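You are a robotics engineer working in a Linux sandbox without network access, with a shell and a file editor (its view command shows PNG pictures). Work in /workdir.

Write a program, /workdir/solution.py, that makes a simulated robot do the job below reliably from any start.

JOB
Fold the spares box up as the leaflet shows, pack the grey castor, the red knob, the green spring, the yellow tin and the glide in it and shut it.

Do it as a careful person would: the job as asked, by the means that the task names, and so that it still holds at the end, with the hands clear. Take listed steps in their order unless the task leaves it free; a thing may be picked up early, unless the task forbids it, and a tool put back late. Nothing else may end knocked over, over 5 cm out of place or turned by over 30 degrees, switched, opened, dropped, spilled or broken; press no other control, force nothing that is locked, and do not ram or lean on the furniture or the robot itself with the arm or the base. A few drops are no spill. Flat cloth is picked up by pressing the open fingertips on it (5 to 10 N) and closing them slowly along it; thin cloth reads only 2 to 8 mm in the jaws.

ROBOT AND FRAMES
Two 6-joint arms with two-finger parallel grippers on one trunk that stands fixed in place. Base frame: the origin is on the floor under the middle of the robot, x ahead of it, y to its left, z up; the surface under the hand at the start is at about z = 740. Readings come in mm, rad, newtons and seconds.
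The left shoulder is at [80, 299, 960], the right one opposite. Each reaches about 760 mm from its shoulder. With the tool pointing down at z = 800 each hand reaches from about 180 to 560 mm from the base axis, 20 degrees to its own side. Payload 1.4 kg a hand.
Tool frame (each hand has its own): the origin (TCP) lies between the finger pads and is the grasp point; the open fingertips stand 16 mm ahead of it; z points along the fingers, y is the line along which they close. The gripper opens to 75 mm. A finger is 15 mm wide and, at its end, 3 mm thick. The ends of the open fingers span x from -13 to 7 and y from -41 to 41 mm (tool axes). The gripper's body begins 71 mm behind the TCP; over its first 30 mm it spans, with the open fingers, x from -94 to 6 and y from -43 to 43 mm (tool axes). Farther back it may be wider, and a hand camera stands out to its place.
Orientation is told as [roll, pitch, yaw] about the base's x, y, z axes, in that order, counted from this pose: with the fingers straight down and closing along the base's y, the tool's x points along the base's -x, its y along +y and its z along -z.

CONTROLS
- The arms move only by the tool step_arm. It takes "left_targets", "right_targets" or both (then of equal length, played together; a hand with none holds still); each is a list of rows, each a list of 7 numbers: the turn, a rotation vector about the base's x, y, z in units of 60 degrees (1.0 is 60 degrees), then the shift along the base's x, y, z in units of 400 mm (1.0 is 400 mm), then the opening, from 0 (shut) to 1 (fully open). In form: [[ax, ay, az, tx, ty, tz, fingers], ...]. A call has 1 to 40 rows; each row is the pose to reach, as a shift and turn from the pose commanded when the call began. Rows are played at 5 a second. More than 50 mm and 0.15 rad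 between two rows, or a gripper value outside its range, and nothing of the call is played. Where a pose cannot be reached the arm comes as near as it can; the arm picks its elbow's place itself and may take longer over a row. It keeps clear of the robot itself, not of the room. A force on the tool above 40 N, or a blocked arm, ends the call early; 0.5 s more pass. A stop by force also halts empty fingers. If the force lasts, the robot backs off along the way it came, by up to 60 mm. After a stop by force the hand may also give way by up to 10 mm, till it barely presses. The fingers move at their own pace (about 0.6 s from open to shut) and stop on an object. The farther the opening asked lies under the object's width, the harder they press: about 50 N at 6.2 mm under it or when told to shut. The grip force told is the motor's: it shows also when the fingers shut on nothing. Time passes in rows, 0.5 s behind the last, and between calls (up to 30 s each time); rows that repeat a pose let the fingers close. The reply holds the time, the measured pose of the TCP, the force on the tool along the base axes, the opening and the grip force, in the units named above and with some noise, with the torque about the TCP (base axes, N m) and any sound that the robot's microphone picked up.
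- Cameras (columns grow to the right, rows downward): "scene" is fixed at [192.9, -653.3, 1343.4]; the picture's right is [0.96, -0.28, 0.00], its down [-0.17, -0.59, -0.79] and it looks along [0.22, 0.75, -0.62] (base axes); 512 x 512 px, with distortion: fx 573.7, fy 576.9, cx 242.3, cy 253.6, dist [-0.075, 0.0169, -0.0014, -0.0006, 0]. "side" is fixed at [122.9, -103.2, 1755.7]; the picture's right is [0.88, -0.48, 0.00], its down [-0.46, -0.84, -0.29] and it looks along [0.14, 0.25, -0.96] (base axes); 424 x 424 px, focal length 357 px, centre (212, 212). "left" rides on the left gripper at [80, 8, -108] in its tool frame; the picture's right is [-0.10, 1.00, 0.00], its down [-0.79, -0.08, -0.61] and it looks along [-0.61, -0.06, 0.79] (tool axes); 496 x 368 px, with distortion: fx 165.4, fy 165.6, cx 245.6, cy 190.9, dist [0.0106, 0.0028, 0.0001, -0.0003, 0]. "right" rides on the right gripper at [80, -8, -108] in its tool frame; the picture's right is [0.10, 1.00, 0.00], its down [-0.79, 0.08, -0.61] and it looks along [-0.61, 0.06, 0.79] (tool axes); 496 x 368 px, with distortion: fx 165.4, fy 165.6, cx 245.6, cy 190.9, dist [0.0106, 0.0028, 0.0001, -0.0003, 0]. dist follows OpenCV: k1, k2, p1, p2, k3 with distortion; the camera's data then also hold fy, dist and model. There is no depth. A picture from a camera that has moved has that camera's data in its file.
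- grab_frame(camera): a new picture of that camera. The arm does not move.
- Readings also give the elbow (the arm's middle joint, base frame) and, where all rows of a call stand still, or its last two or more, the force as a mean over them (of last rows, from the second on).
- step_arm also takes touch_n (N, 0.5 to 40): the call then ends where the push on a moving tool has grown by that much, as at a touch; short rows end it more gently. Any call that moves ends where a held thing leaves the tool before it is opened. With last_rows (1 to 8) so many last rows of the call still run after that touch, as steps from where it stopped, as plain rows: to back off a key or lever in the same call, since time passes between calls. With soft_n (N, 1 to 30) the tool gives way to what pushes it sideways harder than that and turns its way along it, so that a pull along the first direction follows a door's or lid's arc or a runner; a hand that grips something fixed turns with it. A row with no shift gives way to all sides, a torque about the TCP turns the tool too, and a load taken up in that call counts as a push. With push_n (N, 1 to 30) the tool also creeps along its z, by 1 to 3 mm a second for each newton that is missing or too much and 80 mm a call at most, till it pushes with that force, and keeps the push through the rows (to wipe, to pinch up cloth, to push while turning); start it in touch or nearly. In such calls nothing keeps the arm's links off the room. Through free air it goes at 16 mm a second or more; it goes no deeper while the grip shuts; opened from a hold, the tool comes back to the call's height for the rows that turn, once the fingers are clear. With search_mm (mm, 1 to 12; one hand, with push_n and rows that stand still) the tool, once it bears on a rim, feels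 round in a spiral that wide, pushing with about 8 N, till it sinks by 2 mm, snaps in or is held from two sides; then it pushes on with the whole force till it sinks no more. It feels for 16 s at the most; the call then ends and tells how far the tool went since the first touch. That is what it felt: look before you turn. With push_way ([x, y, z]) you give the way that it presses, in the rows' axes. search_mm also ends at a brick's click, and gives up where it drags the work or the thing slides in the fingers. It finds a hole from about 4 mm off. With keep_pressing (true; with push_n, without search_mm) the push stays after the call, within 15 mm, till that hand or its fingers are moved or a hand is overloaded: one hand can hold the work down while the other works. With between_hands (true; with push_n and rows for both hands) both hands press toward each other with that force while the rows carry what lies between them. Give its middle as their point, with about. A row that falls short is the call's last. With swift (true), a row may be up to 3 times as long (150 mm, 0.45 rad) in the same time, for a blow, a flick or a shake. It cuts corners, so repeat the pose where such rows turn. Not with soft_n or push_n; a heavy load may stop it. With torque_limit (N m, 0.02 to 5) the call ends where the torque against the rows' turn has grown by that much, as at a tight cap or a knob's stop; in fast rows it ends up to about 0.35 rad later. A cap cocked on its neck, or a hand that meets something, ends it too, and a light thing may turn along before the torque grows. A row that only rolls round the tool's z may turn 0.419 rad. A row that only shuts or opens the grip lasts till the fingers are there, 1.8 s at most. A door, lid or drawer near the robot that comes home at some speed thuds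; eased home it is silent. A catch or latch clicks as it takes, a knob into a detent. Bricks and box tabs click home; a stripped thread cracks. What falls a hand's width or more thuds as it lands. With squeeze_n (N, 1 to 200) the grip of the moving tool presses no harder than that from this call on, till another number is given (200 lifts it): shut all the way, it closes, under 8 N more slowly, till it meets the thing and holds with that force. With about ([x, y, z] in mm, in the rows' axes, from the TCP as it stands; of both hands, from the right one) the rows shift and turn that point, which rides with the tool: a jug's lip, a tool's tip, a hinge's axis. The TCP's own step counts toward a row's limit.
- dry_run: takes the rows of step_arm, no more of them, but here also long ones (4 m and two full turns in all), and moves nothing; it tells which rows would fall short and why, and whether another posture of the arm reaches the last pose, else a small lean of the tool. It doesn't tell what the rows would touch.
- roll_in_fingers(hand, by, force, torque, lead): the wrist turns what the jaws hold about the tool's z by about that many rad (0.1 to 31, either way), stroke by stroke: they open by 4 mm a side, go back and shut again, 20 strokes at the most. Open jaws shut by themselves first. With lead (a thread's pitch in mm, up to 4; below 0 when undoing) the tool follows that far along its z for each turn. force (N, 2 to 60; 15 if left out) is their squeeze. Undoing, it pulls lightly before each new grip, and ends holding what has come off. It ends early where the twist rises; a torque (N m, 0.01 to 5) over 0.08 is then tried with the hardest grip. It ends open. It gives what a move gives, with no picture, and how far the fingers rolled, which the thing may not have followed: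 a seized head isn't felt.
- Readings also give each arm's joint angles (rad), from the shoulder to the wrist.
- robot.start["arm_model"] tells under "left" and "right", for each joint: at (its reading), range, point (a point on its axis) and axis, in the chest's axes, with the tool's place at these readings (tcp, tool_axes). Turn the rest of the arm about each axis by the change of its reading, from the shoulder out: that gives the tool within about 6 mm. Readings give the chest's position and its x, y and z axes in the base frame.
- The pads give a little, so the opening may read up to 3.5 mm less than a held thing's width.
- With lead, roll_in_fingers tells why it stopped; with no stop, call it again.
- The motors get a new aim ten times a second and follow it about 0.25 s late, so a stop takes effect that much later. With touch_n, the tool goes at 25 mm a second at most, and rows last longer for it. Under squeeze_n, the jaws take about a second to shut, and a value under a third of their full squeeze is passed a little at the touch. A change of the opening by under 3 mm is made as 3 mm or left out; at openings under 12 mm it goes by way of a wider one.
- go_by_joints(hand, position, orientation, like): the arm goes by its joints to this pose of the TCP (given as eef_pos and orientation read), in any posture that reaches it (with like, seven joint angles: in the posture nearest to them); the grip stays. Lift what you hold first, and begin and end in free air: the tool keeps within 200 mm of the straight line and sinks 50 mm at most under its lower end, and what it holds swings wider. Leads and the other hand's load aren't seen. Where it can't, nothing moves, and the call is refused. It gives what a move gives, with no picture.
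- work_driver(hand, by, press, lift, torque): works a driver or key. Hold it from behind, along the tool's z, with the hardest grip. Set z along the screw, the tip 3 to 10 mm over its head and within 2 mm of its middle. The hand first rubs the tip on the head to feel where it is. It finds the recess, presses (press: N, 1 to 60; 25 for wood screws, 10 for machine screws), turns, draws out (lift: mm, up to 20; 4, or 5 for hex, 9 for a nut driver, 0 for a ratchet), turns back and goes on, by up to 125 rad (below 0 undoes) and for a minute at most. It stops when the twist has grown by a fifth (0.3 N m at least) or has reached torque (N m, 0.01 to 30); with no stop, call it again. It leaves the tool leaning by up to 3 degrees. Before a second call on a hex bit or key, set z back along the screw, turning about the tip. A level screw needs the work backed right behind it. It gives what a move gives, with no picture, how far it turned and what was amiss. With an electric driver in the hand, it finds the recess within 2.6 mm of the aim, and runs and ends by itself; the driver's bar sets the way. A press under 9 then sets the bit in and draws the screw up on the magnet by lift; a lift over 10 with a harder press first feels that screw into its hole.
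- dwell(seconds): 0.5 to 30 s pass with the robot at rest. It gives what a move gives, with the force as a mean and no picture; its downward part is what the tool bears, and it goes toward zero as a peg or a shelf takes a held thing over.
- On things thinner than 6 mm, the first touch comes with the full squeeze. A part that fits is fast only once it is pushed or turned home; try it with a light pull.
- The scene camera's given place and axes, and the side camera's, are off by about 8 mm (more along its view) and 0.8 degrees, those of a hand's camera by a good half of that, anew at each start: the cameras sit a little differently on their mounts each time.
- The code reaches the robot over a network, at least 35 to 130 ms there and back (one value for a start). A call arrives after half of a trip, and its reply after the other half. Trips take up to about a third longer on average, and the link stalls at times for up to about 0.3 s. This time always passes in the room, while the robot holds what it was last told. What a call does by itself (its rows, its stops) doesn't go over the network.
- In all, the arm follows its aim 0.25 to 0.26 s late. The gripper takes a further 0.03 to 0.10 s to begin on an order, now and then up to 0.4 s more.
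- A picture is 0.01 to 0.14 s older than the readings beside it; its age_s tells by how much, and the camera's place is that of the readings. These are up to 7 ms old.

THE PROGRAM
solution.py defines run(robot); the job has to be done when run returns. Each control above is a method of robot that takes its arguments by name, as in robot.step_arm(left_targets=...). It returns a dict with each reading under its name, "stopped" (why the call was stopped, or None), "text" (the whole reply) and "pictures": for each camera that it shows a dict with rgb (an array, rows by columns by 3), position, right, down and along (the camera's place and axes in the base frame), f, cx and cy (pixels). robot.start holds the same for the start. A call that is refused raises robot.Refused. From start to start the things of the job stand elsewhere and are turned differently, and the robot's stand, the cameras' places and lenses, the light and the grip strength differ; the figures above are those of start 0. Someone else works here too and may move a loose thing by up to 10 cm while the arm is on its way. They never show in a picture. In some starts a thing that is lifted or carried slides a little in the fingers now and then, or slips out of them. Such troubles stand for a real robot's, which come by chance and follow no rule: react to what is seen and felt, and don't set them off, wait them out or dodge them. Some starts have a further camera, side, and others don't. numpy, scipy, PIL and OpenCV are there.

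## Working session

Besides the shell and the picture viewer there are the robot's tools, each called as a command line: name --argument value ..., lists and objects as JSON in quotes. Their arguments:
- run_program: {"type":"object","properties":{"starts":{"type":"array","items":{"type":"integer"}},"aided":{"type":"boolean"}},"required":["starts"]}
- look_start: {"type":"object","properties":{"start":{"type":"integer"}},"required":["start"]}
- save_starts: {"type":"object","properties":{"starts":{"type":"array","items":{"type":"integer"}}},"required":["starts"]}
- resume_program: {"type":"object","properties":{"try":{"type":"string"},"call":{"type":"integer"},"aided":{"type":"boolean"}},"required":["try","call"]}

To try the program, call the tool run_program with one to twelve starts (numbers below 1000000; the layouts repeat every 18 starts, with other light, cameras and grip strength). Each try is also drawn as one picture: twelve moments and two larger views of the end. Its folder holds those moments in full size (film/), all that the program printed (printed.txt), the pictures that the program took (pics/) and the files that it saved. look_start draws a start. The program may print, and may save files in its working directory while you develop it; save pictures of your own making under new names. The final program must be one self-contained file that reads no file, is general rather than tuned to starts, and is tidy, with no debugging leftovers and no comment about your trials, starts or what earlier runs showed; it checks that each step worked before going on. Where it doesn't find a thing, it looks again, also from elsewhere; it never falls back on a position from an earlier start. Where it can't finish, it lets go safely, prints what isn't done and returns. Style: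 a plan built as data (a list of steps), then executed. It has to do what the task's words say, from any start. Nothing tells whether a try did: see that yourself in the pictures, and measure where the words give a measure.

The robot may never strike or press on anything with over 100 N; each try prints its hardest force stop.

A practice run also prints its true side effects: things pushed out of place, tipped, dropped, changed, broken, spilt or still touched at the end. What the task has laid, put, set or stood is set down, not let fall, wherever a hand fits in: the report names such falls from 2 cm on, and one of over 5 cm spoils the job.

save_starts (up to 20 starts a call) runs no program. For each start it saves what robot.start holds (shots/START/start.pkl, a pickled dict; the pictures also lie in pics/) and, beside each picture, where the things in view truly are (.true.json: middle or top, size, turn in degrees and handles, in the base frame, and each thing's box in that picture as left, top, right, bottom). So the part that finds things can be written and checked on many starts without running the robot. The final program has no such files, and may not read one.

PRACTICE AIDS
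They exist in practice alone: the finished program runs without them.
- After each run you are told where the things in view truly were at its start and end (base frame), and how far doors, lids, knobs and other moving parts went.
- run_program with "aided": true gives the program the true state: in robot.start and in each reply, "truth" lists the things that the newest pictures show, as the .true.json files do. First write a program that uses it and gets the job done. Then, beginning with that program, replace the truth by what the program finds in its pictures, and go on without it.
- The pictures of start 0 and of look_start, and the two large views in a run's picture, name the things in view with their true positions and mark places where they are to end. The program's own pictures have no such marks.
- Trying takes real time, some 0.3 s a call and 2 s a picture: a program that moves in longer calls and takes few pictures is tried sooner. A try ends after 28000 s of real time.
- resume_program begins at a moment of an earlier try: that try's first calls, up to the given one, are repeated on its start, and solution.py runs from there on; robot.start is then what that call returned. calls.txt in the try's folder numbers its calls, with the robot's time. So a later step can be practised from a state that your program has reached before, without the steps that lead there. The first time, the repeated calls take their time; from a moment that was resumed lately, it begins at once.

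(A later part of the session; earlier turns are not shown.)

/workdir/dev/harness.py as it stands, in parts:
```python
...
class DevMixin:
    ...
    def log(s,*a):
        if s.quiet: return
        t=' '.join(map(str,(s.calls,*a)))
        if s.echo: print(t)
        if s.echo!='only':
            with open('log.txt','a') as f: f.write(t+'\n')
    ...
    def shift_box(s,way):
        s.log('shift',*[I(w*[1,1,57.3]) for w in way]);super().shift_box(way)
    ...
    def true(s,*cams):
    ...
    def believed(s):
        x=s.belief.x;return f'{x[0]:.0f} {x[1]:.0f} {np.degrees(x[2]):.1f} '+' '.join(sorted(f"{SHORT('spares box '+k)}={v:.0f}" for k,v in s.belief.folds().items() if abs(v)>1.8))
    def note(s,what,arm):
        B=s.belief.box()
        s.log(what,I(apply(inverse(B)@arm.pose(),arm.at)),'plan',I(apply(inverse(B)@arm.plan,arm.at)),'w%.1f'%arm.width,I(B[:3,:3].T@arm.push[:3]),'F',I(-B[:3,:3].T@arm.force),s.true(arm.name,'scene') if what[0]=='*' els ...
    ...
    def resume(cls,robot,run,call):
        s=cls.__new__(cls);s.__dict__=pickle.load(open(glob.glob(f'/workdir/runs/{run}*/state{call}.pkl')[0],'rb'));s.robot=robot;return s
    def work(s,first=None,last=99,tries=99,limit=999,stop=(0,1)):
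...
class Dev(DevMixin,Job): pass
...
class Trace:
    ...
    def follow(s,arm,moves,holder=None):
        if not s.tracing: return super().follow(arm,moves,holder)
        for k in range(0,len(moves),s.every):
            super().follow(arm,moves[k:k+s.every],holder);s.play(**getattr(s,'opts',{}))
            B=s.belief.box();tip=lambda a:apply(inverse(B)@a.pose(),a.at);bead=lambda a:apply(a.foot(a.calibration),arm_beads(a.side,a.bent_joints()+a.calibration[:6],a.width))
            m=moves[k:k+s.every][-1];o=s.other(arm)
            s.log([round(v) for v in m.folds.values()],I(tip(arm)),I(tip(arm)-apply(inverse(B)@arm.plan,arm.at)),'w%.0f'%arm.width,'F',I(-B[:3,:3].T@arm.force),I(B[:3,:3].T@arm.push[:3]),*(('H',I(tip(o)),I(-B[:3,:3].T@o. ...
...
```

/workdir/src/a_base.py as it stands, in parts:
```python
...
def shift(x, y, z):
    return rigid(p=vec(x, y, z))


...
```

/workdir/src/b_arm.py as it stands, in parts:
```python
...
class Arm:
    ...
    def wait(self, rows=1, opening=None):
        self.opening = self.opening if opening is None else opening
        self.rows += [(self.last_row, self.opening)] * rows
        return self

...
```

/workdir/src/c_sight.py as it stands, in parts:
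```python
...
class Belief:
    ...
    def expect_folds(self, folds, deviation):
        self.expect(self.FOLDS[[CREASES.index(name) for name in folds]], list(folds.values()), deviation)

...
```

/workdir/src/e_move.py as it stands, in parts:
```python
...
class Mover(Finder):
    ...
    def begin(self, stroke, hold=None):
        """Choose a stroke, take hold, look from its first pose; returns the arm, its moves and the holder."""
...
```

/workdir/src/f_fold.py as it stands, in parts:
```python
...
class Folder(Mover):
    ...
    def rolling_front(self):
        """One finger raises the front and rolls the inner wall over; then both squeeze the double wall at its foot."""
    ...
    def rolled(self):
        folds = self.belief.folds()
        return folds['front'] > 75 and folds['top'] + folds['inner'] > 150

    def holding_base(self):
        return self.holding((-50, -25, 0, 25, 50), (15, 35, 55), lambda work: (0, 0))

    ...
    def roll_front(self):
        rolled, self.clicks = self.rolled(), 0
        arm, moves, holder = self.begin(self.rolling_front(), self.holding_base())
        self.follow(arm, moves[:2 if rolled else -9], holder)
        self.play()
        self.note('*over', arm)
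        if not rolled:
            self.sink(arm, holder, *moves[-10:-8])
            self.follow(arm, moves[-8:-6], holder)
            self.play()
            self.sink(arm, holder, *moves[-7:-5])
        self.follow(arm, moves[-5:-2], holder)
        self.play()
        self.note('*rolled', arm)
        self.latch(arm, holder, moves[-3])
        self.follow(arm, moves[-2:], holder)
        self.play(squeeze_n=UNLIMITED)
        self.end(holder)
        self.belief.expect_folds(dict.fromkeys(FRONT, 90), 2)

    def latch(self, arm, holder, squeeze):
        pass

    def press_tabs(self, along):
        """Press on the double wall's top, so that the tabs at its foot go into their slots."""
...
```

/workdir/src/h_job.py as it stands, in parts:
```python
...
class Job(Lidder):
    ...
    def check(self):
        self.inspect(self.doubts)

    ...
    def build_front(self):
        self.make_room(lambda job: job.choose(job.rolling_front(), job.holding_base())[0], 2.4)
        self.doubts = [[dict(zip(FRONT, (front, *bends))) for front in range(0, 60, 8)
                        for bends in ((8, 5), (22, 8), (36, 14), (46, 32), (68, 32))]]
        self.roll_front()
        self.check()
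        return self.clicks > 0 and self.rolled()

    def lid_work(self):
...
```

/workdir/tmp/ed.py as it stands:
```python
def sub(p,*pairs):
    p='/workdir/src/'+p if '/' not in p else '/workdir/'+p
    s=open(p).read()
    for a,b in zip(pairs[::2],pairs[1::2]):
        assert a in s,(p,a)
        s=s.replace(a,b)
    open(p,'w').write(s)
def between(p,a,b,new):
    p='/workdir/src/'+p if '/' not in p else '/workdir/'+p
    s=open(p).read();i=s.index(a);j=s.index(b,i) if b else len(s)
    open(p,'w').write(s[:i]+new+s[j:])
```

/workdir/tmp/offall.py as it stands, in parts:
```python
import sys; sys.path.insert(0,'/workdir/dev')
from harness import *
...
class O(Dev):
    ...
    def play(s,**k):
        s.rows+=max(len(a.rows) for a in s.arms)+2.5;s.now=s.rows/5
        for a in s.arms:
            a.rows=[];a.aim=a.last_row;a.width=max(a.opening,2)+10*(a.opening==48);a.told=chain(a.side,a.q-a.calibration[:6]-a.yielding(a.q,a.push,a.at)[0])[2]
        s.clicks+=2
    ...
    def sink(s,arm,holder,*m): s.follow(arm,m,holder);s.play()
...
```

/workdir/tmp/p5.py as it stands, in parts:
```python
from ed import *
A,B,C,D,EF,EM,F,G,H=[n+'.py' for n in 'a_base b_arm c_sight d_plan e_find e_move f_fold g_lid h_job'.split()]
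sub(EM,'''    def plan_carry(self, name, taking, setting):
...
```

resume_program --try "062_start21" --call 336 --aided true

```text
start 21: the program ran to its end; ended at 779 s after 55 calls; force stops 0; side effects: none; picture: runs/064_start21/film.png
truly, at the start (base frame, mm): spares box middle [379.0, -30.0, 741.0], turned -9.0 degrees; grey castor middle [250.0, -300.0, 760.0], turned -85.0 degrees; spares box inside top [379.0, -29.0, 743.0], turned -9.0 degrees; red knob middle [244.0, -422.0, 756.0], turned 60.0 degrees; green spring middle [480.0, -285.0, 753.0], turned -114.0 degrees; yellow tin middle [268.0, 298.0, 751.0], turned 123.0 degrees; glide middle [410.0, 393.0, 760.0], turned 107.0 degrees; spares box left back ear middle [273.0, 90.0, 741.0], turned to 0.0 degrees (shut 90.0, open 0.0); spares box left side middle [257.0, -11.0, 741.0], turned to 0.0 degrees (shut 90.0, open 0.0); spares box inner wall middle [353.0, -191.0, 741.0], turned to -0.0 degrees (shut 90.0, open 0.0); spares box wall top middle [358.0, -162.0, 741.0], turned to -0.0 degrees (shut 90.0, open 0.0); spares box back wall middle [395.0, 72.0, 741.0], turned to -0.0 degrees (shut 90.0, open 0.0); spares box left lid wing middle [300.0, 189.0, 741.0], turned to 0.0 degrees (shut 90.0, open 0.0); spares box front wall middle [362.0, -132.0, 741.0], turned to -0.0 degrees (shut 90.0, open 0.0); grey castor wheels middle [227.0, -302.0, 760.0], turned to -0.0 degrees (shut 0.0, open 360.0); spares box left front ear middle [241.0, -113.0, 741.0], turned to -0.0 degrees (shut 90.0, open 0.0)
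truly, at the end (base frame, mm): spares box middle [390.0, -38.0, 741.0], turned 11.0 degrees; grey castor middle [250.0, -300.0, 760.0], turned -85.0 degrees; spares box inside top [389.0, -36.0, 743.0], turned 11.0 degrees; red knob middle [244.0, -422.0, 756.0], turned 60.0 degrees; green spring middle [496.0, -355.0, 753.0], turned -135.0 degrees; yellow tin middle [268.0, 298.0, 751.0], turned 123.0 degrees; glide middle [410.0, 393.0, 760.0], turned 107.0 degrees; grey castor wheels middle [227.0, -302.0, 760.0], turned to -0.0 degrees (shut 0.0, open 360.0); spares box lid flap middle [335.0, 252.0, 742.0], turned to 0.2 degrees (shut 90.0, open 0.0); spares box lid middle [352.0, 160.0, 742.0], turned to -0.1 degrees (shut 90.0, open 0.0); spares box left lid wing middle [242.0, 142.0, 742.0], turned to 0.2 degrees (shut 90.0, open 0.0); spares box left front ear middle [337.0, -123.0, 768.0], turned to 89.6 degrees (shut 90.0, open 0.0); spares box right lid wing middle [462.0, 184.0, 742.0], turned to 0.1 degrees (shut 90.0, open 0.0); spares box wall top middle [403.0, -110.0, 795.0], turned to 75.5 degrees (shut 90.0, open 0.0); spares box front wall middle [404.0, -113.0, 768.0], turned to 89.7 degrees (shut 90.0, open 0.0); spares box inner wall middle [402.0, -107.0, 770.0], turned to 103.4 degrees (shut 90.0, open 0.0)
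truly, parts that move: spares box left back ear turns from 90 (shut) to 0 (open) degrees: 0 at the start, -76.1 to 162.3 on the way, 88.1 at the end; spares box left side turns from 90 (shut) to 0 (open) degrees: 0 at the start, 0 to 160.6 on the way, 89.9 at the end; spares box inner wall turns from 90 (shut) to 0 (open) degrees: -0 at the start, -0.1 to 110 on the way, 103.4 at the end; spares box wall top turns from 90 (shut) to 0 (open) degrees: -0 at the start, -0 to 97.7 on the way, 75.5 at the end; spares box back wall turns from 90 (shut) to 0 (open) degrees: -0 at the start, -0.3 to 1.4 on the way, 0 at the end; spares box left lid wing turns from 90 (shut) to 0 (open) degrees: 0 at the start, 0 to 0.2 on the way, 0.2 at the end; spares box front wall turns from 90 (shut) to 0 (open) degrees: -0 at the start, -0.1 to 90.5 on the way, 89.7 at the end; grey castor wheels turns from 0 (shut) to 360 (open) degrees: -0 at the start, -0 to -0 on the way, -0 at the end
336 ===== 4 raise the front and roll the inner wall in till its tabs click t=706 real=0
336 room 1 397,-34,11:1.2 1s
336 choose rolling_front 1.23 right [0. 1. 0.] [  0.  55.  45.   0. -28.] 0.6s
338   fit True [338] 0.97 d [ 0.5 -2.   0.4]
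339 hold [-6 61  8] plan [ 0 55  6] w0.0 [  0   0 -11] F [  0  -5 -17] 
342   fit True [342] 0.90 d [-0.7  1.6 -0.6]
346 *over [ -2 -57  60] plan [  0 -61  63] w51.7 [ 0  0 -4] F [ 3  1 -5] 390 -38 11.0 front=90 inner=14 Lbe=88 Lfe=90 Lside=88 Rbe=93 Rfe=97 top=74
349 *sunk [ -2 -59  35] plan [  0 -61  39] w51.7 [ 0  0 -7] F [ 0  1 -6] 390 -38 11.0 front=90 inner=21 Lbe=88 Lfe=90 Lside=90 Rbe=93 Rfe=93 top=98
353 *sunk [ -5 -66   5] plan [  0 -61   6] w37.1 [ 0  0 -8] F [  0   2 -10] 390 -38 11.0 front=89 inner=59 Lbe=88 Lfe=90 Lside=90 Rbe=93 Rfe=90 top=96
356 *rolled [ -5 -76   8] plan [  0 -74  15] w8.5 [0 0 0] F [-3 -2  3] 390 -38 11.0 tilt 1 back=1 front=90 inner=110 Lbe=88 Lfe=90 Lside=90 Rbe=93 Rfe=90 top=70
359 *latch 25 [ -4 -76   6] plan [  0 -74  13] w8.8 [ 0  0 -4] F [ 0 -1  0] 390 -38 11.0 front=90 inner=109 Lbe=88 Lfe=90 Lside=90 Rbe=93 Rfe=90 top=71
362 *latch 14 [ -4 -76   5] plan [  0 -74  11] w8.8 [ 0  0 -4] F [ 1 -1 -2] 390 -38 11.0 front=90 inner=109 Lbe=88 Lfe=90 Lside=90 Rbe=93 Rfe=90 top=71
365 *latch 9 [ -4 -76   5] plan [  0 -74   9] w8.8 [ 0  0 -4] F [ 2  0 -4] 390 -38 11.0 front=90 inner=109 Lbe=88 Lfe=90 Lside=90 Rbe=93 Rfe=90 top=71
368 *latch 6 [ -4 -76   5] plan [  0 -74   7] w9.2 [ 0  0 -4] F [ 1  0 -4] 390 -38 11.0 front=90 inner=108 Lbe=88 Lfe=90 Lside=90 Rbe=93 Rfe=90 top=72
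371 *latch 4 [ -4 -76   5] plan [  0 -74   5] w9.2 [ 0  0 -4] F [ 2  1 -5] 390 -38 11.0 front=90 inner=108 Lbe=88 Lfe=90 Lside=90 Rbe=93 Rfe=90 top=72
374 *latch 2 [ -4 -76   5] plan [  0 -74   3] w9.2 [ 0  0 -4] F [ 3  1 -5] 390 -38 11.0 front=90 inner=106 Lbe=88 Lfe=90 Lside=90 Rbe=93 Rfe=90 top=74
377   view left 166 [-80  80 136] 0 0.9s
380   view right 109 [-80  80 136] 45 0.7s
382   fit True [379, 382] 0.84 d [ 0.1 -1.4  0.4]
382 B 397 -36 11.0 Lbe=93 Lfe=93 Lside=88 Rbe=92 Rfe=90 Rside=86 front=89 inner=90 top=90
383 T 390 -38 11.0 inner=103 Lbe=88 Lfe=90 Lside=90 Rbe=93 top=76
383 FAILED
failed at 4 raise the front and roll the inner wall in till its tabs click
391 END t=779 real=133 cpu=7 390 -38 11.0 front=90 inner=103 Lfe=90 top=76
```

```bash
cd /workdir && cat > solution.py <<'EOF'
import sys; sys.path.insert(0,'/workdir/dev')
from harness import *
class X(Dev):
    def roll_front(s):
        s.clicks=0
        arm, moves, holder = s.begin(s.rolling_front(), s.holding_base())
        s.follow(arm, moves[:-9], holder);s.play()
        s.sink(arm, holder, *moves[-10:-8])
        s.follow(arm, moves[-8:-6], holder);s.play()
        s.sink(arm, holder, *moves[-7:-5])
        sq=moves[-3]
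        up=lambda m,z,**k: replace(m,pose=shift(0,0,z)@m.pose,**k)
        s.follow(arm,[*moves[-5:-3],up(moves[-4],24),up(sq,20)],holder);s.play();s.note('*squeezed',arm)
        for n,z,f in ((25,12,8),(25,4,12),(25,-4,14),(12,-10,14)):
            if s.clicks: break
            s.follow(arm,[up(sq,z,force=-f*UP,pause=1,step=4)]);s.play(squeeze_n=n);s.note('*wipe %d'%n,arm)
        s.follow(arm, moves[-2:], holder)
        s.play(squeeze_n=UNLIMITED);s.note('*out',arm)
        raise SystemExit
@brief
def run(robot):
    J=X.resume(robot,'062_start21',336);J.echo=True
    try: J.roll_front()
    except SystemExit: pass
EOF
```

```text
(no output)
```

resume_program --try "062_start21" --call 336 --aided true

```text
start 21: the program ran to its end; ended at 745 s after 34 calls; force stops 0; side effects: spares pack is still touched; picture: runs/065_start21/film.png
truly, at the start (base frame, mm): spares box middle [379.0, -30.0, 741.0], turned -9.0 degrees; grey castor middle [250.0, -300.0, 760.0], turned -85.0 degrees; spares box inside top [379.0, -29.0, 743.0], turned -9.0 degrees; red knob middle [244.0, -422.0, 756.0], turned 60.0 degrees; green spring middle [480.0, -285.0, 753.0], turned -114.0 degrees; yellow tin middle [268.0, 298.0, 751.0], turned 123.0 degrees; glide middle [410.0, 393.0, 760.0], turned 107.0 degrees; spares box left back ear middle [273.0, 90.0, 741.0], turned to 0.0 degrees (shut 90.0, open 0.0); spares box left side middle [257.0, -11.0, 741.0], turned to 0.0 degrees (shut 90.0, open 0.0); spares box inner wall middle [353.0, -191.0, 741.0], turned to -0.0 degrees (shut 90.0, open 0.0); spares box wall top middle [358.0, -162.0, 741.0], turned to -0.0 degrees (shut 90.0, open 0.0); spares box back wall middle [395.0, 72.0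, 741.0], turned to -0.0 degrees (shut 90.0, open 0.0); spares box left lid wing middle [300.0, 189.0, 741.0], turned to 0.0 degrees (shut 90.0, open 0.0); spares box front wall middle [362.0, -132.0, 741.0], turned to -0.0 degrees (shut 90.0, open 0.0); grey castor wheels middle [227.0, -302.0, 760.0], turned to -0.0 degrees (shut 0.0, open 360.0); spares box left front ear middle [241.0, -113.0, 741.0], turned to -0.0 degrees (shut 90.0, open 0.0)
truly, at the end (base frame, mm): spares box middle [389.0, -41.0, 741.0], turned 10.0 degrees; grey castor middle [250.0, -300.0, 760.0], turned -85.0 degrees; spares box inside top [389.0, -40.0, 743.0], turned 10.0 degrees; red knob middle [244.0, -422.0, 756.0], turned 60.0 degrees; green spring middle [496.0, -355.0, 753.0], turned -135.0 degrees; yellow tin middle [268.0, 298.0, 751.0], turned 123.0 degrees; glide middle [410.0, 393.0, 760.0], turned 107.0 degrees; spares box back wall middle [372.0, 61.0, 741.0], turned to 0.2 degrees (shut 90.0, open 0.0); spares box wall top middle [402.0, -114.0, 795.0], turned to 79.8 degrees (shut 90.0, open 0.0); spares box left back ear middle [310.0, 21.0, 768.0], turned to 87.9 degrees (shut 90.0, open 0.0); spares box inner wall middle [401.0, -110.0, 770.0], turned to 99.3 degrees (shut 90.0, open 0.0); spares box right back ear middle [444.0, 41.0, 768.0], turned to 92.7 degrees (shut 90.0, open 0.0); spares box front wall middle [402.0, -117.0, 768.0], turned to 89.6 degrees (shut 90.0, open 0.0); spares box right front ear middle [468.0, -102.0, 768.0], turned to 89.6 degrees (shut 90.0, open 0.0); spares box left front ear middle [335.0, -125.0, 768.0], turned to 89.6 degrees (shut 90.0, open 0.0); spares box left side middle [294.0, -57.0, 768.0], turned to 90.0 degrees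 (shut 90.0, open 0.0)
truly, parts that move: spares box left back ear turns from 90 (shut) to 0 (open) degrees: 0 at the start, 0 to 88.2 on the way, 87.9 at the end; spares box left side turns from 90 (shut) to 0 (open) degrees: 0 at the start, 0 to 90.1 on the way, 90 at the end; spares box inner wall turns from 90 (shut) to 0 (open) degrees: -0 at the start, -0 to 108.9 on the way, 99.3 at the end; spares box wall top turns from 90 (shut) to 0 (open) degrees: -0 at the start, -0 to 97.8 on the way, 79.8 at the end; spares box back wall turns from 90 (shut) to 0 (open) degrees: -0 at the start, -0 to 5.6 on the way, 0.2 at the end; spares box left lid wing turns from 90 (shut) to 0 (open) degrees: 0 at the start, 0 to 0 on the way, 0 at the end; spares box front wall turns from 90 (shut) to 0 (open) degrees: -0 at the start, -0 to 90.5 on the way, 89.6 at the end; grey castor wheels turns from 0 (shut) to 360 (open) degrees: -0 at the start, -0 to -0 on the way, -0 at the end
336 choose rolling_front 1.23 right [0. 1. 0.] [  0.  55.  45.   0. -28.] 0.5s
338   fit True [338] 0.96 d [ 0.5 -1.8  0.3]
339 hold [-4 60  8] plan [ 0 55  6] w0.0 [  0   0 -11] F [ -1  -4 -17] 
342   fit True [342] 0.90 d [-0.8  1.4 -0.5]
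347 *sunk [ -2 -59  35] plan [  0 -61  39] w51.7 [ 0  0 -7] F [ 0  0 -5] 390 -38 11.0 front=90 inner=20 Lbe=88 Lfe=90 Lside=90 Rbe=93 Rfe=93 top=98
351 *sunk [ -4 -63   5] plan [  0 -61   6] w35.4 [ 0  0 -8] F [-1  0 -9] 390 -38 11.0 front=90 inner=52 Lbe=88 Lfe=90 Lside=90 Rbe=93 Rfe=92 top=98
352 !! stopped in row 6 (right hand): the held thing left the tool; the commanded pose is now the ('left', array([0, 0, 0]), [0.44, 0.72, 0.0, 2.01, 0.12, 1.08, 1.47]) ('right', array([-1,  0,  0]), [0.47, 0.88, 0.0, 1.4, 0.92, 1.54, 0.25])
355 *squeezed [ -8 -78  21] plan [  0 -75  35] w9.2 [0 0 0] F [-1 -3  9] 389 -41 10.0 tilt 6 back=6 front=90 inner=109 Lbe=88 Lfe=90 Lside=90 Rbe=93 Rfe=90 top=71
358 *wipe 25 [ -7 -79   9] plan [  0 -75  27] w8.8 [ 0  0 -8] F [ 1  0 -1] 389 -41 10.0 tilt 1 front=90 inner=105 Lbe=88 Lfe=90 Lside=90 Rbe=93 Rfe=90 top=75
361 *wipe 25 [ -7 -79   8] plan [  0 -75  19] w8.8 [  0   0 -12] F [ 4  1 -9] 389 -41 10.0 front=90 inner=105 Lbe=88 Lfe=90 Lside=90 Rbe=93 Rfe=90 top=76
364 *wipe 25 [ -7 -79   8] plan [  0 -75  11] w8.8 [  0   0 -14] F [  2   0 -14] 389 -41 10.0 front=90 inner=105 Lbe=88 Lfe=90 Lside=90 Rbe=93 Rfe=90 top=76
365 !! None ['heard: click, click']
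367 *wipe 12 [ -7 -79   7] plan [  0 -75   5] w9.2 [  0   0 -14] F [  1   0 -17] 389 -41 10.0 front=90 inner=100 Lbe=88 Lfe=90 Lside=90 Rbe=93 Rfe=90 top=80
370 *out [ -1 -70  86] plan [  0 -66  86] w26.2 [0 0 0] F [4 2 1] 389 -41 10.0 front=90 inner=99 Lbe=88 Lfe=90 Lside=90 Rbe=93 Rfe=90 top=80
```

```bash
cd /workdir/tmp && cat > p6.py <<'EOF'
from ed import *
A,B,C,D,EF,EM,F,G,H=[n+'.py' for n in 'a_base b_arm c_sight d_plan e_find e_move f_fold g_lid h_job'.split()]
sub(F,'''        self.latch(arm, holder, moves[-3])
''','''        arm.go(shift(0, 0, -8) @ arm.plan, -11 * UP)
        for squeeze in (12, 7, 4, 2):  # eased off, the inner wall lets its tabs find their slots
            arm.wait(2)
            self.play(squeeze_n=squeeze)
        self.note('*eased', arm)
''','''    def latch(self, arm, holder, squeeze):
        pass

''','','rolled, self.clicks = self.rolled(), 0','rolled = self.rolled()',
'''        self.follow(arm, moves[-2:], holder)
        self.play(squeeze_n=UNLIMITED)
        self.end(holder)
        self.belief.expect_folds(dict.fromkeys(FRONT, 90), 2)
''','''        self.follow(arm, moves[-2:-1], holder)
        self.play()
        self.follow(arm, moves[-1:], holder)
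        self.play(squeeze_n=UNLIMITED)
        self.end(holder)
        self.belief.expect_folds(dict.fromkeys(FRONT, 90), 2)
''')
sub(H,'''        self.roll_front()
        self.check()
        return self.clicks > 0 and self.rolled()
''','''        if not self.rolled():
            self.clicks = 0
        if not self.clicks:
            self.roll_front()
        for along in (0, -50, 50):
            self.press_tabs(along)
            if self.clicks:
                break
        self.check()
        return self.clicks > 0 and self.rolled()
''')
EOF
python3 p6.py; cd ..; cat > solution.py <<'EOF'
import sys; sys.path.insert(0,'/workdir/dev')
from harness import *
@brief
def run(robot):
    J=Dev.resume(robot,'062_start21',336);J.echo=True
    J.work(first=4,last=4,tries=1)
    J.clicks=0
    J.shift_box([J.belief.x[:3],np.array([425,-15,0.])]);J.log(J.believed(),J.true('scene'))
EOF
```

```text
(no output)
```

resume_program --try "062_start21" --call 336 --aided true

```text
start 21: the program ran to its end; ended at 803 s after 59 calls; force stops 0; side effects: none; picture: runs/066_start21/film.png
truly, at the start (base frame, mm): spares box middle [379.0, -30.0, 741.0], turned -9.0 degrees; grey castor middle [250.0, -300.0, 760.0], turned -85.0 degrees; spares box inside top [379.0, -29.0, 743.0], turned -9.0 degrees; red knob middle [244.0, -422.0, 756.0], turned 60.0 degrees; green spring middle [480.0, -285.0, 753.0], turned -114.0 degrees; yellow tin middle [268.0, 298.0, 751.0], turned 123.0 degrees; glide middle [410.0, 393.0, 760.0], turned 107.0 degrees; spares box left back ear middle [273.0, 90.0, 741.0], turned to 0.0 degrees (shut 90.0, open 0.0); spares box left side middle [257.0, -11.0, 741.0], turned to 0.0 degrees (shut 90.0, open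 0.0); spares box inner wall middle [353.0, -191.0, 741.0], turned to -0.0 degrees (shut 90.0, open 0.0); spares box wall top middle [358.0, -162.0, 741.0], turned to -0.0 degrees (shut 90.0, open 0.0); spares box back wall middle [395.0, 72.0, 741.0], turned to -0.0 degrees (shut 90.0, open 0.0); spares box left lid wing middle [300.0, 189.0, 741.0], turned to 0.0 degrees (shut 90.0, open 0.0); spares box front wall middle [362.0, -132.0, 741.0], turned to -0.0 degrees (shut 90.0, open 0.0); grey castor wheels middle [227.0, -302.0, 760.0], turned to -0.0 degrees (shut 0.0, open 360.0); spares box left front ear middle [241.0, -113.0, 741.0], turned to -0.0 degrees (shut 90.0, open 0.0)
truly, at the end (base frame, mm): spares box middle [414.0, -17.0, 742.0], turned 0.0 degrees; grey castor middle [250.0, -300.0, 760.0], turned -85.0 degrees; spares box inside top [414.0, -16.0, 743.0], turned 0.0 degrees; green spring middle [496.0, -355.0, 753.0], turned -135.0 degrees; yellow tin middle [268.0, 298.0, 751.0], turned 123.0 degrees; glide middle [410.0, 393.0, 760.0], turned 107.0 degrees; spares box left side middle [317.0, -18.0, 768.0], turned to 90.0 degrees (shut 90.0, open 0.0); spares box left back ear middle [346.0, 57.0, 768.0], turned to 87.9 degrees (shut 90.0, open 0.0); spares box wall top middle [414.0, -91.0, 794.0], turned to 90.6 degrees (shut 90.0, open 0.0); spares box inner wall middle [414.0, -87.0, 768.0], turned to 88.6 degrees (shut 90.0, open 0.0); spares box front wall middle [414.0, -94.0, 768.0], turned to 89.5 degrees (shut 90.0, open 0.0); spares box back wall middle [414.0, 86.0, 742.0], turned to -0.0 degrees (shut 90.0, open 0.0); spares box right back ear middle [481.0, 55.0, 768.0], turned to 92.7 degrees (shut 90.0, open 0.0); spares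 box right front ear middle [481.0, -91.0, 768.0], turned to 89.6 degrees (shut 90.0, open 0.0); spares box right side middle [511.0, -17.0, 768.0], turned to 89.2 degrees (shut 90.0, open 0.0); spares box left lid wing middle [301.0, 187.0, 742.0], turned to 0.2 degrees (shut 90.0, open 0.0)
truly, parts that move: spares box left back ear turns from 90 (shut) to 0 (open) degrees: 0 at the start, 0 to 88.2 on the way, 87.9 at the end; spares box left side turns from 90 (shut) to 0 (open) degrees: 0 at the start, 0 to 90 on the way, 90 at the end; spares box inner wall turns from 90 (shut) to 0 (open) degrees: -0 at the start, -0 to 110 on the way, 88.6 at the end; spares box wall top turns from 90 (shut) to 0 (open) degrees: -0 at the start, -0 to 98.2 on the way, 90.6 at the end; spares box back wall turns from 90 (shut) to 0 (open) degrees: -0 at the start, -0.4 to 2.1 on the way, -0 at the end; spares box left lid wing turns from 90 (shut) to 0 (open) degrees: 0 at the start, 0 to 0.2 on the way, 0.2 at the end; spares box front wall turns from 90 (shut) to 0 (open) degrees: -0 at the start, -0 to 90.5 on the way, 89.5 at the end; grey castor wheels turns from 0 (shut) to 360 (open) degrees: -0 at the start, -0 to -0 on the way, -0 at the end
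336 ===== 4 raise the front and roll the inner wall in till its tabs click t=706 real=0
336 room 1 397,-34,11:1.2 1s
336 choose rolling_front 1.23 right [0. 1. 0.] [  0.  55.  45.   0. -28.] 0.6s
338   fit True [338] 0.96 d [ 0.5 -1.8  0.4]
339 hold [-5 60  9] plan [ 0 55  6] w0.0 [  0   0 -11] F [ -1  -4 -16] 
342   fit True [342] 0.88 d [-1.1  1.7 -0.5]
346 *over [ -2 -57  61] plan [  0 -60  63] w51.7 [ 0  0 -4] F [ 1  1 -4] 390 -38 11.0 front=90 inner=14 Lbe=88 Lfe=90 Lside=88 Rbe=93 Rfe=97 top=73
349 *sunk [ -2 -59  34] plan [  0 -60  39] w51.7 [ 0  0 -7] F [ 4  1 -6] 390 -38 11.0 front=90 inner=23 Lbe=88 Lfe=90 Lside=90 Rbe=93 Rfe=93 top=98
353 *sunk [ -6 -69   5] plan [  0 -61   6] w37.1 [ 1  0 -8] F [  2   1 -10] 390 -38 11.0 front=89 inner=61 Lbe=88 Lfe=90 Lside=90 Rbe=93 Rfe=90 top=97
356 *rolled [ -5 -76  10] plan [  0 -74  15] w8.8 [0 0 0] F [-2 -2  3] 390 -38 11.0 tilt 2 back=2 front=90 inner=110 Lbe=88 Lfe=90 Lside=90 Rbe=93 Rfe=90 top=70
362 *eased [ -5 -77   6] plan [  0 -74   7] w8.8 [  0   0 -11] F [ -1  -1 -12] 390 -38 11.0 front=90 inner=108 Lbe=88 Lfe=90 Lside=90 Rbe=93 Rfe=90 top=72
365 choose holding 0.0 right [  0. -71.  90.   0.   0.] None 0.0s
368   fit True [368] 0.79 d [ 1.7 -2.1  0.7]
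369 !! None ['heard: click, click']
371 *pressed [ -3 -73  58] plan [  0 -71  56] w0.0 [  0   0 -19] F [ -1  -2 -23] 390 -38 11.0 front=90 inner=89 Lbe=88 Lfe=90 Lside=90 Rbe=93 Rfe=90 Rside=89 top=91
372   view right 109 [-80  80 136] 45 0.7s
375   view left 164 [-80  80 136] 0 1.0s
377   fit True [374, 377] 0.86 d [-1.2 -0.  -0.1]
377 B 397 -36 11.1 Lbe=93 Lfe=93 Lside=88 Rbe=93 Rfe=90 Rside=87 front=89 inner=90 top=90
378 T 390 -38 11.0 front=90 inner=89 Lbe=88 Lside=90 Rbe=93 Rside=89 top=91
386 END t=786 real=132 cpu=6 390 -38 11.0 front=90 inner=89 Lside=90 Rfe=90 top=91
386 shift [397 -36  11] [425 -15   0]
386 choose dragging 0.0 right [ 1.  0. -1.  0.] None 0.1s
388   fit True [388] 0.85 d [ 0.3 -0.3 -0. ]
392 *dragged [-100   -3   33] plan [-97   0  34] w2.0 [0 0 0] F [2 3 0] 414 -17 0.0 front=90 inner=89 Lbe=88 Lfe=90 Lside=90 Rbe=93 Rfe=90 Rside=89 top=91
394   fit True [394] 0.98 d [-3.6 -0.3  0.6]
395 421 -15 0.6 Lbe=93 Lfe=93 Lside=90 Rbe=93 Rfe=90 Rside=89 front=90 inner=90 top=90 414 -17 0.0 front=90 inner=89 Lbe=88 Lside=90 Rbe=93 Rfe=90 Rside=89 top=91
```

```bash
cd /workdir && cp -r src /tmp/src_bak3 && cat > solution.py <<'EOF'
import sys; sys.path.insert(0,'/workdir/dev')
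from harness import *
@brief
def run(robot):
    Dev(robot).work(limit=55)
EOF
cp solution.py tmp/sol_dev.py
```

```text
(no output)
```

run_program --starts '[36,37,38,39,41,42,43,45,46,49,50,52]' --aided true

```text
start 36: the program ran to its end; ended at 2104 s after 909 calls; force stops 0; side effects: none; picture: runs/067_start36/film.png
truly, at the start (base frame, mm): spares box middle [341.0, 47.0, 741.0], turned -12.0 degrees; grey castor middle [250.0, -250.0, 760.0], turned -85.0 degrees; spares box inside top [341.0, 48.0, 743.0], turned -12.0 degrees; red knob middle [332.0, -204.0, 756.0], turned -166.0 degrees; green spring middle [482.0, -152.0, 753.0], turned -127.0 degrees; yellow tin middle [367.0, 466.0, 751.0], turned -59.0 degrees; glide middle [216.0, 402.0, 760.0], turned -35.0 degrees; spares box front wall middle [320.0, -55.0, 741.0], turned to -0.0 degrees (shut 90.0, open 0.0); spares box back wall middle [362.0, 148.0, 741.0], turned to -0.0 degrees (shut 90.0, open 0.0); spares box wall top middle [314.0, -84.0, 741.0], turned to -0.0 degrees (shut 90.0, open 0.0); spares box lid middle [382.0, 244.0, 741.0], turned to 0.0 degrees (shut 90.0, open 0.0); spares box inner wall middle [308.0, -113.0, 741.0], turned to -0.0 degrees (shut 90.0, open 0.0); spares box left front ear middle [200.0, -29.0, 741.0], turned to -0.0 degrees (shut 90.0, open 0.0); spares box left lid wing middle [273.0, 270.0, 741.0], turned to 0.0 degrees (shut 90.0, open 0.0); spares box left back ear middle [242.0, 172.0, 741.0], turned to 0.0 degrees (shut 90.0, open 0.0); spares box left side middle [221.0, 72.0, 741.0], turned to 0.0 degrees (shut 90.0, open 0.0)
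truly, at the end (base frame, mm): spares box middle [400.0, -15.0, 741.0], turned -1.0 degrees; grey castor middle [250.0, -250.0, 760.0], turned -85.0 degrees; spares box inside top [400.0, -13.0, 743.0], turned -1.0 degrees; red knob middle [304.0, -323.0, 756.0], turned 24.0 degrees; green spring middle [542.0, -289.0, 753.0], turned 0.0 degrees; yellow tin middle [367.0, 466.0, 751.0], turned -59.0 degrees; glide middle [216.0, 402.0, 760.0], turned -35.0 degrees; grey castor wheels middle [227.0, -252.0, 760.0], turned to -0.0 degrees (shut 0.0, open 360.0); spares box lid flap middle [405.0, 175.0, 909.0], turned to 64.0 degrees (shut 90.0, open 0.0); spares box left lid wing middle [300.0, 136.0, 844.0], turned to 54.1 degrees (shut 90.0, open 0.0); spares box lid middle [404.0, 145.0, 832.0], turned to 18.7 degrees (shut 90.0, open 0.0); spares box right lid wing middle [495.0, 128.0, 846.0], turned to 91.0 degrees (shut 90.0, open 0.0); spares box wall top middle [398.0, -89.0, 795.0], turned to 81.7 degrees (shut 90.0, open 0.0); spares box front wall middle [398.0, -92.0, 768.0], turned to 89.5 degrees (shut 90.0, open 0.0); spares box inner wall middle [398.0, -85.0, 769.0], turned to 97.4 degrees (shut 90.0, open 0.0); spares box back wall middle [402.0, 83.0, 757.0], turned to 36.3 degrees (shut 90.0, open 0.0)
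truly, parts that move: spares box front wall turns from 90 (shut) to 0 (open) degrees: -0 at the start, -0.1 to 90.6 on the way, 89.5 at the end; spares box back wall turns from 90 (shut) to 0 (open) degrees: -0 at the start, -0.5 to 80.2 on the way, 36.3 at the end; spares box wall top turns from 90 (shut) to 0 (open) degrees: -0 at the start, -0 to 98.1 on the way, 81.7 at the end; spares box lid turns from 90 (shut) to 0 (open) degrees: 0 at the start, -0.1 to 41.9 on the way, 18.7 at the end; spares box inner wall turns from 90 (shut) to 0 (open) degrees: -0 at the start, -0.2 to 109.3 on the way, 97.4 at the end; spares box left front ear turns from 90 (shut) to 0 (open) degrees: -0 at the start, -69.4 to 161.9 on the way, 89.6 at the end; spares box left lid wing turns from 90 (shut) to 0 (open) degrees: 0 at the start, 0 to 80.6 on the way, 54.1 at the end; spares box left back ear turns from 90 (shut) to 0 (open) degrees: 0 at the start, -69.4 to 162.3 on the way, 88.3 at the end
failed at 5 fold the wings up
time up at 8

start 37: the program ran to its end; ended at 2153 s after 975 calls; force stops 1, the hardest at 40 N; side effects: none; picture: runs/067_start37/film.png
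truly, at the start (base frame, mm): spares box middle [343.0, -37.0, 741.0], turned 25.0 degrees; grey castor middle [250.0, -300.0, 760.0], turned -85.0 degrees; spares box inside top [343.0, -35.0, 743.0], turned 25.0 degrees; red knob middle [333.0, -369.0, 756.0], turned -13.0 degrees; green spring middle [431.0, -293.0, 753.0], turned -141.0 degrees; yellow tin middle [501.0, 383.0, 751.0], turned 53.0 degrees; glide middle [441.0, 288.0, 760.0], turned -144.0 degrees; spares box back wall middle [300.0, 57.0, 741.0], turned to -0.0 degrees (shut 90.0, open 0.0); spares box wall top middle [399.0, -158.0, 741.0], turned to -0.0 degrees (shut 90.0, open 0.0); spares box inner wall middle [411.0, -184.0, 741.0], turned to -0.0 degrees (shut 90.0, open 0.0); spares box front wall middle [386.0, -130.0, 741.0], turned to -0.0 degrees (shut 90.0, open 0.0); spares box left front ear middle [274.0, -181.0, 741.0], turned to -0.0 degrees (shut 90.0, open 0.0); spares box lid middle [260.0, 146.0, 741.0], turned to 0.0 degrees (shut 90.0, open 0.0); spares box right back ear middle [413.0, 108.0, 741.0], turned to 0.0 degrees (shut 90.0, open 0.0); spares box right lid wing middle [360.0, 196.0, 741.0], turned to 0.0 degrees (shut 90.0, open 0.0); grey castor wheels middle [227.0, -302.0, 760.0], turned to -0.0 degrees (shut 0.0, open 360.0)
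truly, at the end (base frame, mm): spares box middle [422.0, -137.0, 741.0], turned -6.0 degrees; grey castor middle [489.0, -298.0, 760.0], turned 4.0 degrees; spares box inside top [422.0, -136.0, 743.0], turned -6.0 degrees; red knob middle [414.0, -161.0, 759.0], turned 99.0 degrees; green spring middle [463.0, -150.0, 756.0], turned 50.0 degrees; yellow tin middle [461.0, -103.0, 754.0], turned 26.0 degrees; glide middle [360.0, -152.0, 763.0], turned -45.0 degrees; spares box wall top middle [414.0, -210.0, 795.0], turned to 89.2 degrees (shut 90.0, open 0.0); spares box front wall middle [413.0, -214.0, 768.0], turned to 89.5 degrees (shut 90.0, open 0.0); grey castor wheels middle [490.0, -320.0, 760.0], turned to -0.2 degrees (shut 0.0, open 360.0); spares box inner wall middle [414.0, -207.0, 769.0], turned to 90.0 degrees (shut 90.0, open 0.0); spares box left side middle [326.0, -127.0, 768.0], turned to 89.2 degrees (shut 90.0, open 0.0); spares box lid flap middle [429.0, -71.0, 939.0], turned to 31.5 degrees (shut 90.0, open 0.0); spares box left lid wing middle [337.0, -52.0, 852.0], turned to 86.4 degrees (shut 90.0, open 0.0); spares box right side middle [518.0, -148.0, 768.0], turned to 89.2 degrees (shut 90.0, open 0.0); spares box left back ear middle [363.0, -56.0, 768.0], turned to 86.6 degrees (shut 90.0, open 0.0)
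truly, parts that move: spares box back wall turns from 90 (shut) to 0 (open) degrees: -0 at the start, -1.2 to 90.5 on the way, 51 at the end; spares box wall top turns from 90 (shut) to 0 (open) degrees: -0 at the start, -0 to 97.6 on the way, 89.2 at the end; spares box inner wall turns from 90 (shut) to 0 (open) degrees: -0 at the start, -0 to 110.1 on the way, 90 at the end; spares box front wall turns from 90 (shut) to 0 (open) degrees: -0 at the start, -0.2 to 90.5 on the way, 89.5 at the end; spares box left front ear turns from 90 (shut) to 0 (open) degrees: -0 at the start, -40.4 to 162.9 on the way, 89.6 at the end; spares box lid turns from 90 (shut) to 0 (open) degrees: 0 at the start, -1.1 to 88.4 on the way, 50.4 at the end; spares box right back ear turns from 90 (shut) to 0 (open) degrees: 0 at the start, -70 to 162.2 on the way, 88 at the end; spares box right lid wing turns from 90 (shut) to 0 (open) degrees: 0 at the start, 0 to 172 on the way, 86.6 at the end
failed at 8 pack the grey castor
time up at 13

start 38: the program ran to its end; ended at 1892 s after 925 calls; force stops 0; side effects: none; picture: runs/067_start38/film.png
truly, at the start (base frame, mm): spares box middle [325.0, -40.0, 741.0], turned -9.0 degrees; grey castor middle [250.0, -300.0, 760.0], turned -85.0 degrees; spares box inside top [326.0, -38.0, 743.0], turned -9.0 degrees; red knob middle [572.0, -263.0, 756.0], turned 151.0 degrees; green spring middle [371.0, -361.0, 753.0], turned -121.0 degrees; yellow tin middle [385.0, 403.0, 751.0], turned -176.0 degrees; glide middle [449.0, 325.0, 760.0], turned -148.0 degrees; spares box back wall middle [341.0, 62.0, 741.0], turned to -0.0 degrees (shut 90.0, open 0.0); spares box lid middle [356.0, 159.0, 741.0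], turned to 0.0 degrees (shut 90.0, open 0.0); spares box left back ear middle [219.0, 80.0, 741.0], turned to 0.0 degrees (shut 90.0, open 0.0); spares box inner wall middle [301.0, -200.0, 741.0], turned to -0.0 degrees (shut 90.0, open 0.0); spares box wall top middle [306.0, -171.0, 741.0], turned to -0.0 degrees (shut 90.0, open 0.0); spares box front wall middle [310.0, -142.0, 741.0], turned to -0.0 degrees (shut 90.0, open 0.0); spares box left lid wing middle [245.0, 179.0, 741.0], turned to 0.0 degrees (shut 90.0, open 0.0); spares box right back ear middle [462.0, 43.0, 741.0], turned to 0.0 degrees (shut 90.0, open 0.0); spares box left side middle [204.0, -21.0, 741.0], turned to 0.0 degrees (shut 90.0, open 0.0)
truly, at the end (base frame, mm): spares box middle [434.0, -344.0, 741.0], turned 29.0 degrees; grey castor middle [368.0, -347.0, 763.0], turned 105.0 degrees; spares box inside top [433.0, -343.0, 743.0], turned 29.0 degrees; red knob middle [451.0, -383.0, 759.0], turned -50.0 degrees; green spring middle [489.0, -338.0, 756.0], turned 84.0 degrees; yellow tin middle [450.0, -307.0, 754.0], turned -114.0 degrees; glide middle [407.0, -412.0, 763.0], turned -127.0 degrees; spares box left lid wing middle [280.0, -261.0, 836.0], turned to 85.7 degrees (shut 90.0, open 0.0); spares box left side middle [349.0, -391.0, 768.0], turned to 88.8 degrees (shut 90.0, open 0.0); spares box left back ear middle [339.0, -312.0, 769.0], turned to 88.1 degrees (shut 90.0, open 0.0); grey castor wheels middle [390.0, -341.0, 763.0], turned to -19.2 degrees (shut 0.0, open 360.0); spares box wall top middle [470.0, -409.0, 795.0], turned to 82.0 degrees (shut 90.0, open 0.0); spares box lid flap middle [338.0, -171.0, 905.0], turned to 38.0 degrees (shut 90.0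, open 0.0); spares box lid middle [355.0, -202.0, 823.0], turned to 36.2 degrees (shut 90.0, open 0.0); spares box inner wall middle [468.0, -405.0, 769.0], turned to 97.2 degrees (shut 90.0, open 0.0); spares box front wall middle [471.0, -412.0, 768.0], turned to 89.5 degrees (shut 90.0, open 0.0)
truly, parts that move: spares box back wall turns from 90 (shut) to 0 (open) degrees: -0 at the start, -0.7 to 90.5 on the way, 22.2 at the end; spares box lid turns from 90 (shut) to 0 (open) degrees: 0 at the start, -0.1 to 87.6 on the way, 36.2 at the end; spares box left back ear turns from 90 (shut) to 0 (open) degrees: 0 at the start, -40.9 to 162.1 on the way, 88.1 at the end; spares box inner wall turns from 90 (shut) to 0 (open) degrees: -0 at the start, -0.1 to 110 on the way, 97.2 at the end; spares box wall top turns from 90 (shut) to 0 (open) degrees: -0 at the start, -0 to 98.2 on the way, 82 at the end; spares box front wall turns from 90 (shut) to 0 (open) degrees: -0 at the start, -0.1 to 90.5 on the way, 89.5 at the end; spares box left lid wing turns from 90 (shut) to 0 (open) degrees: 0 at the start, 0 to 172 on the way, 85.7 at the end; spares box right back ear turns from 90 (shut) to 0 (open) degrees: 0 at the start, -71.1 to 161.9 on the way, 88.2 at the end
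failed at 13 shut the lid

start 39: the program ran to its end; ended at 1969 s after 979 calls; force stops 0; side effects: none; picture: runs/067_start39/film.png
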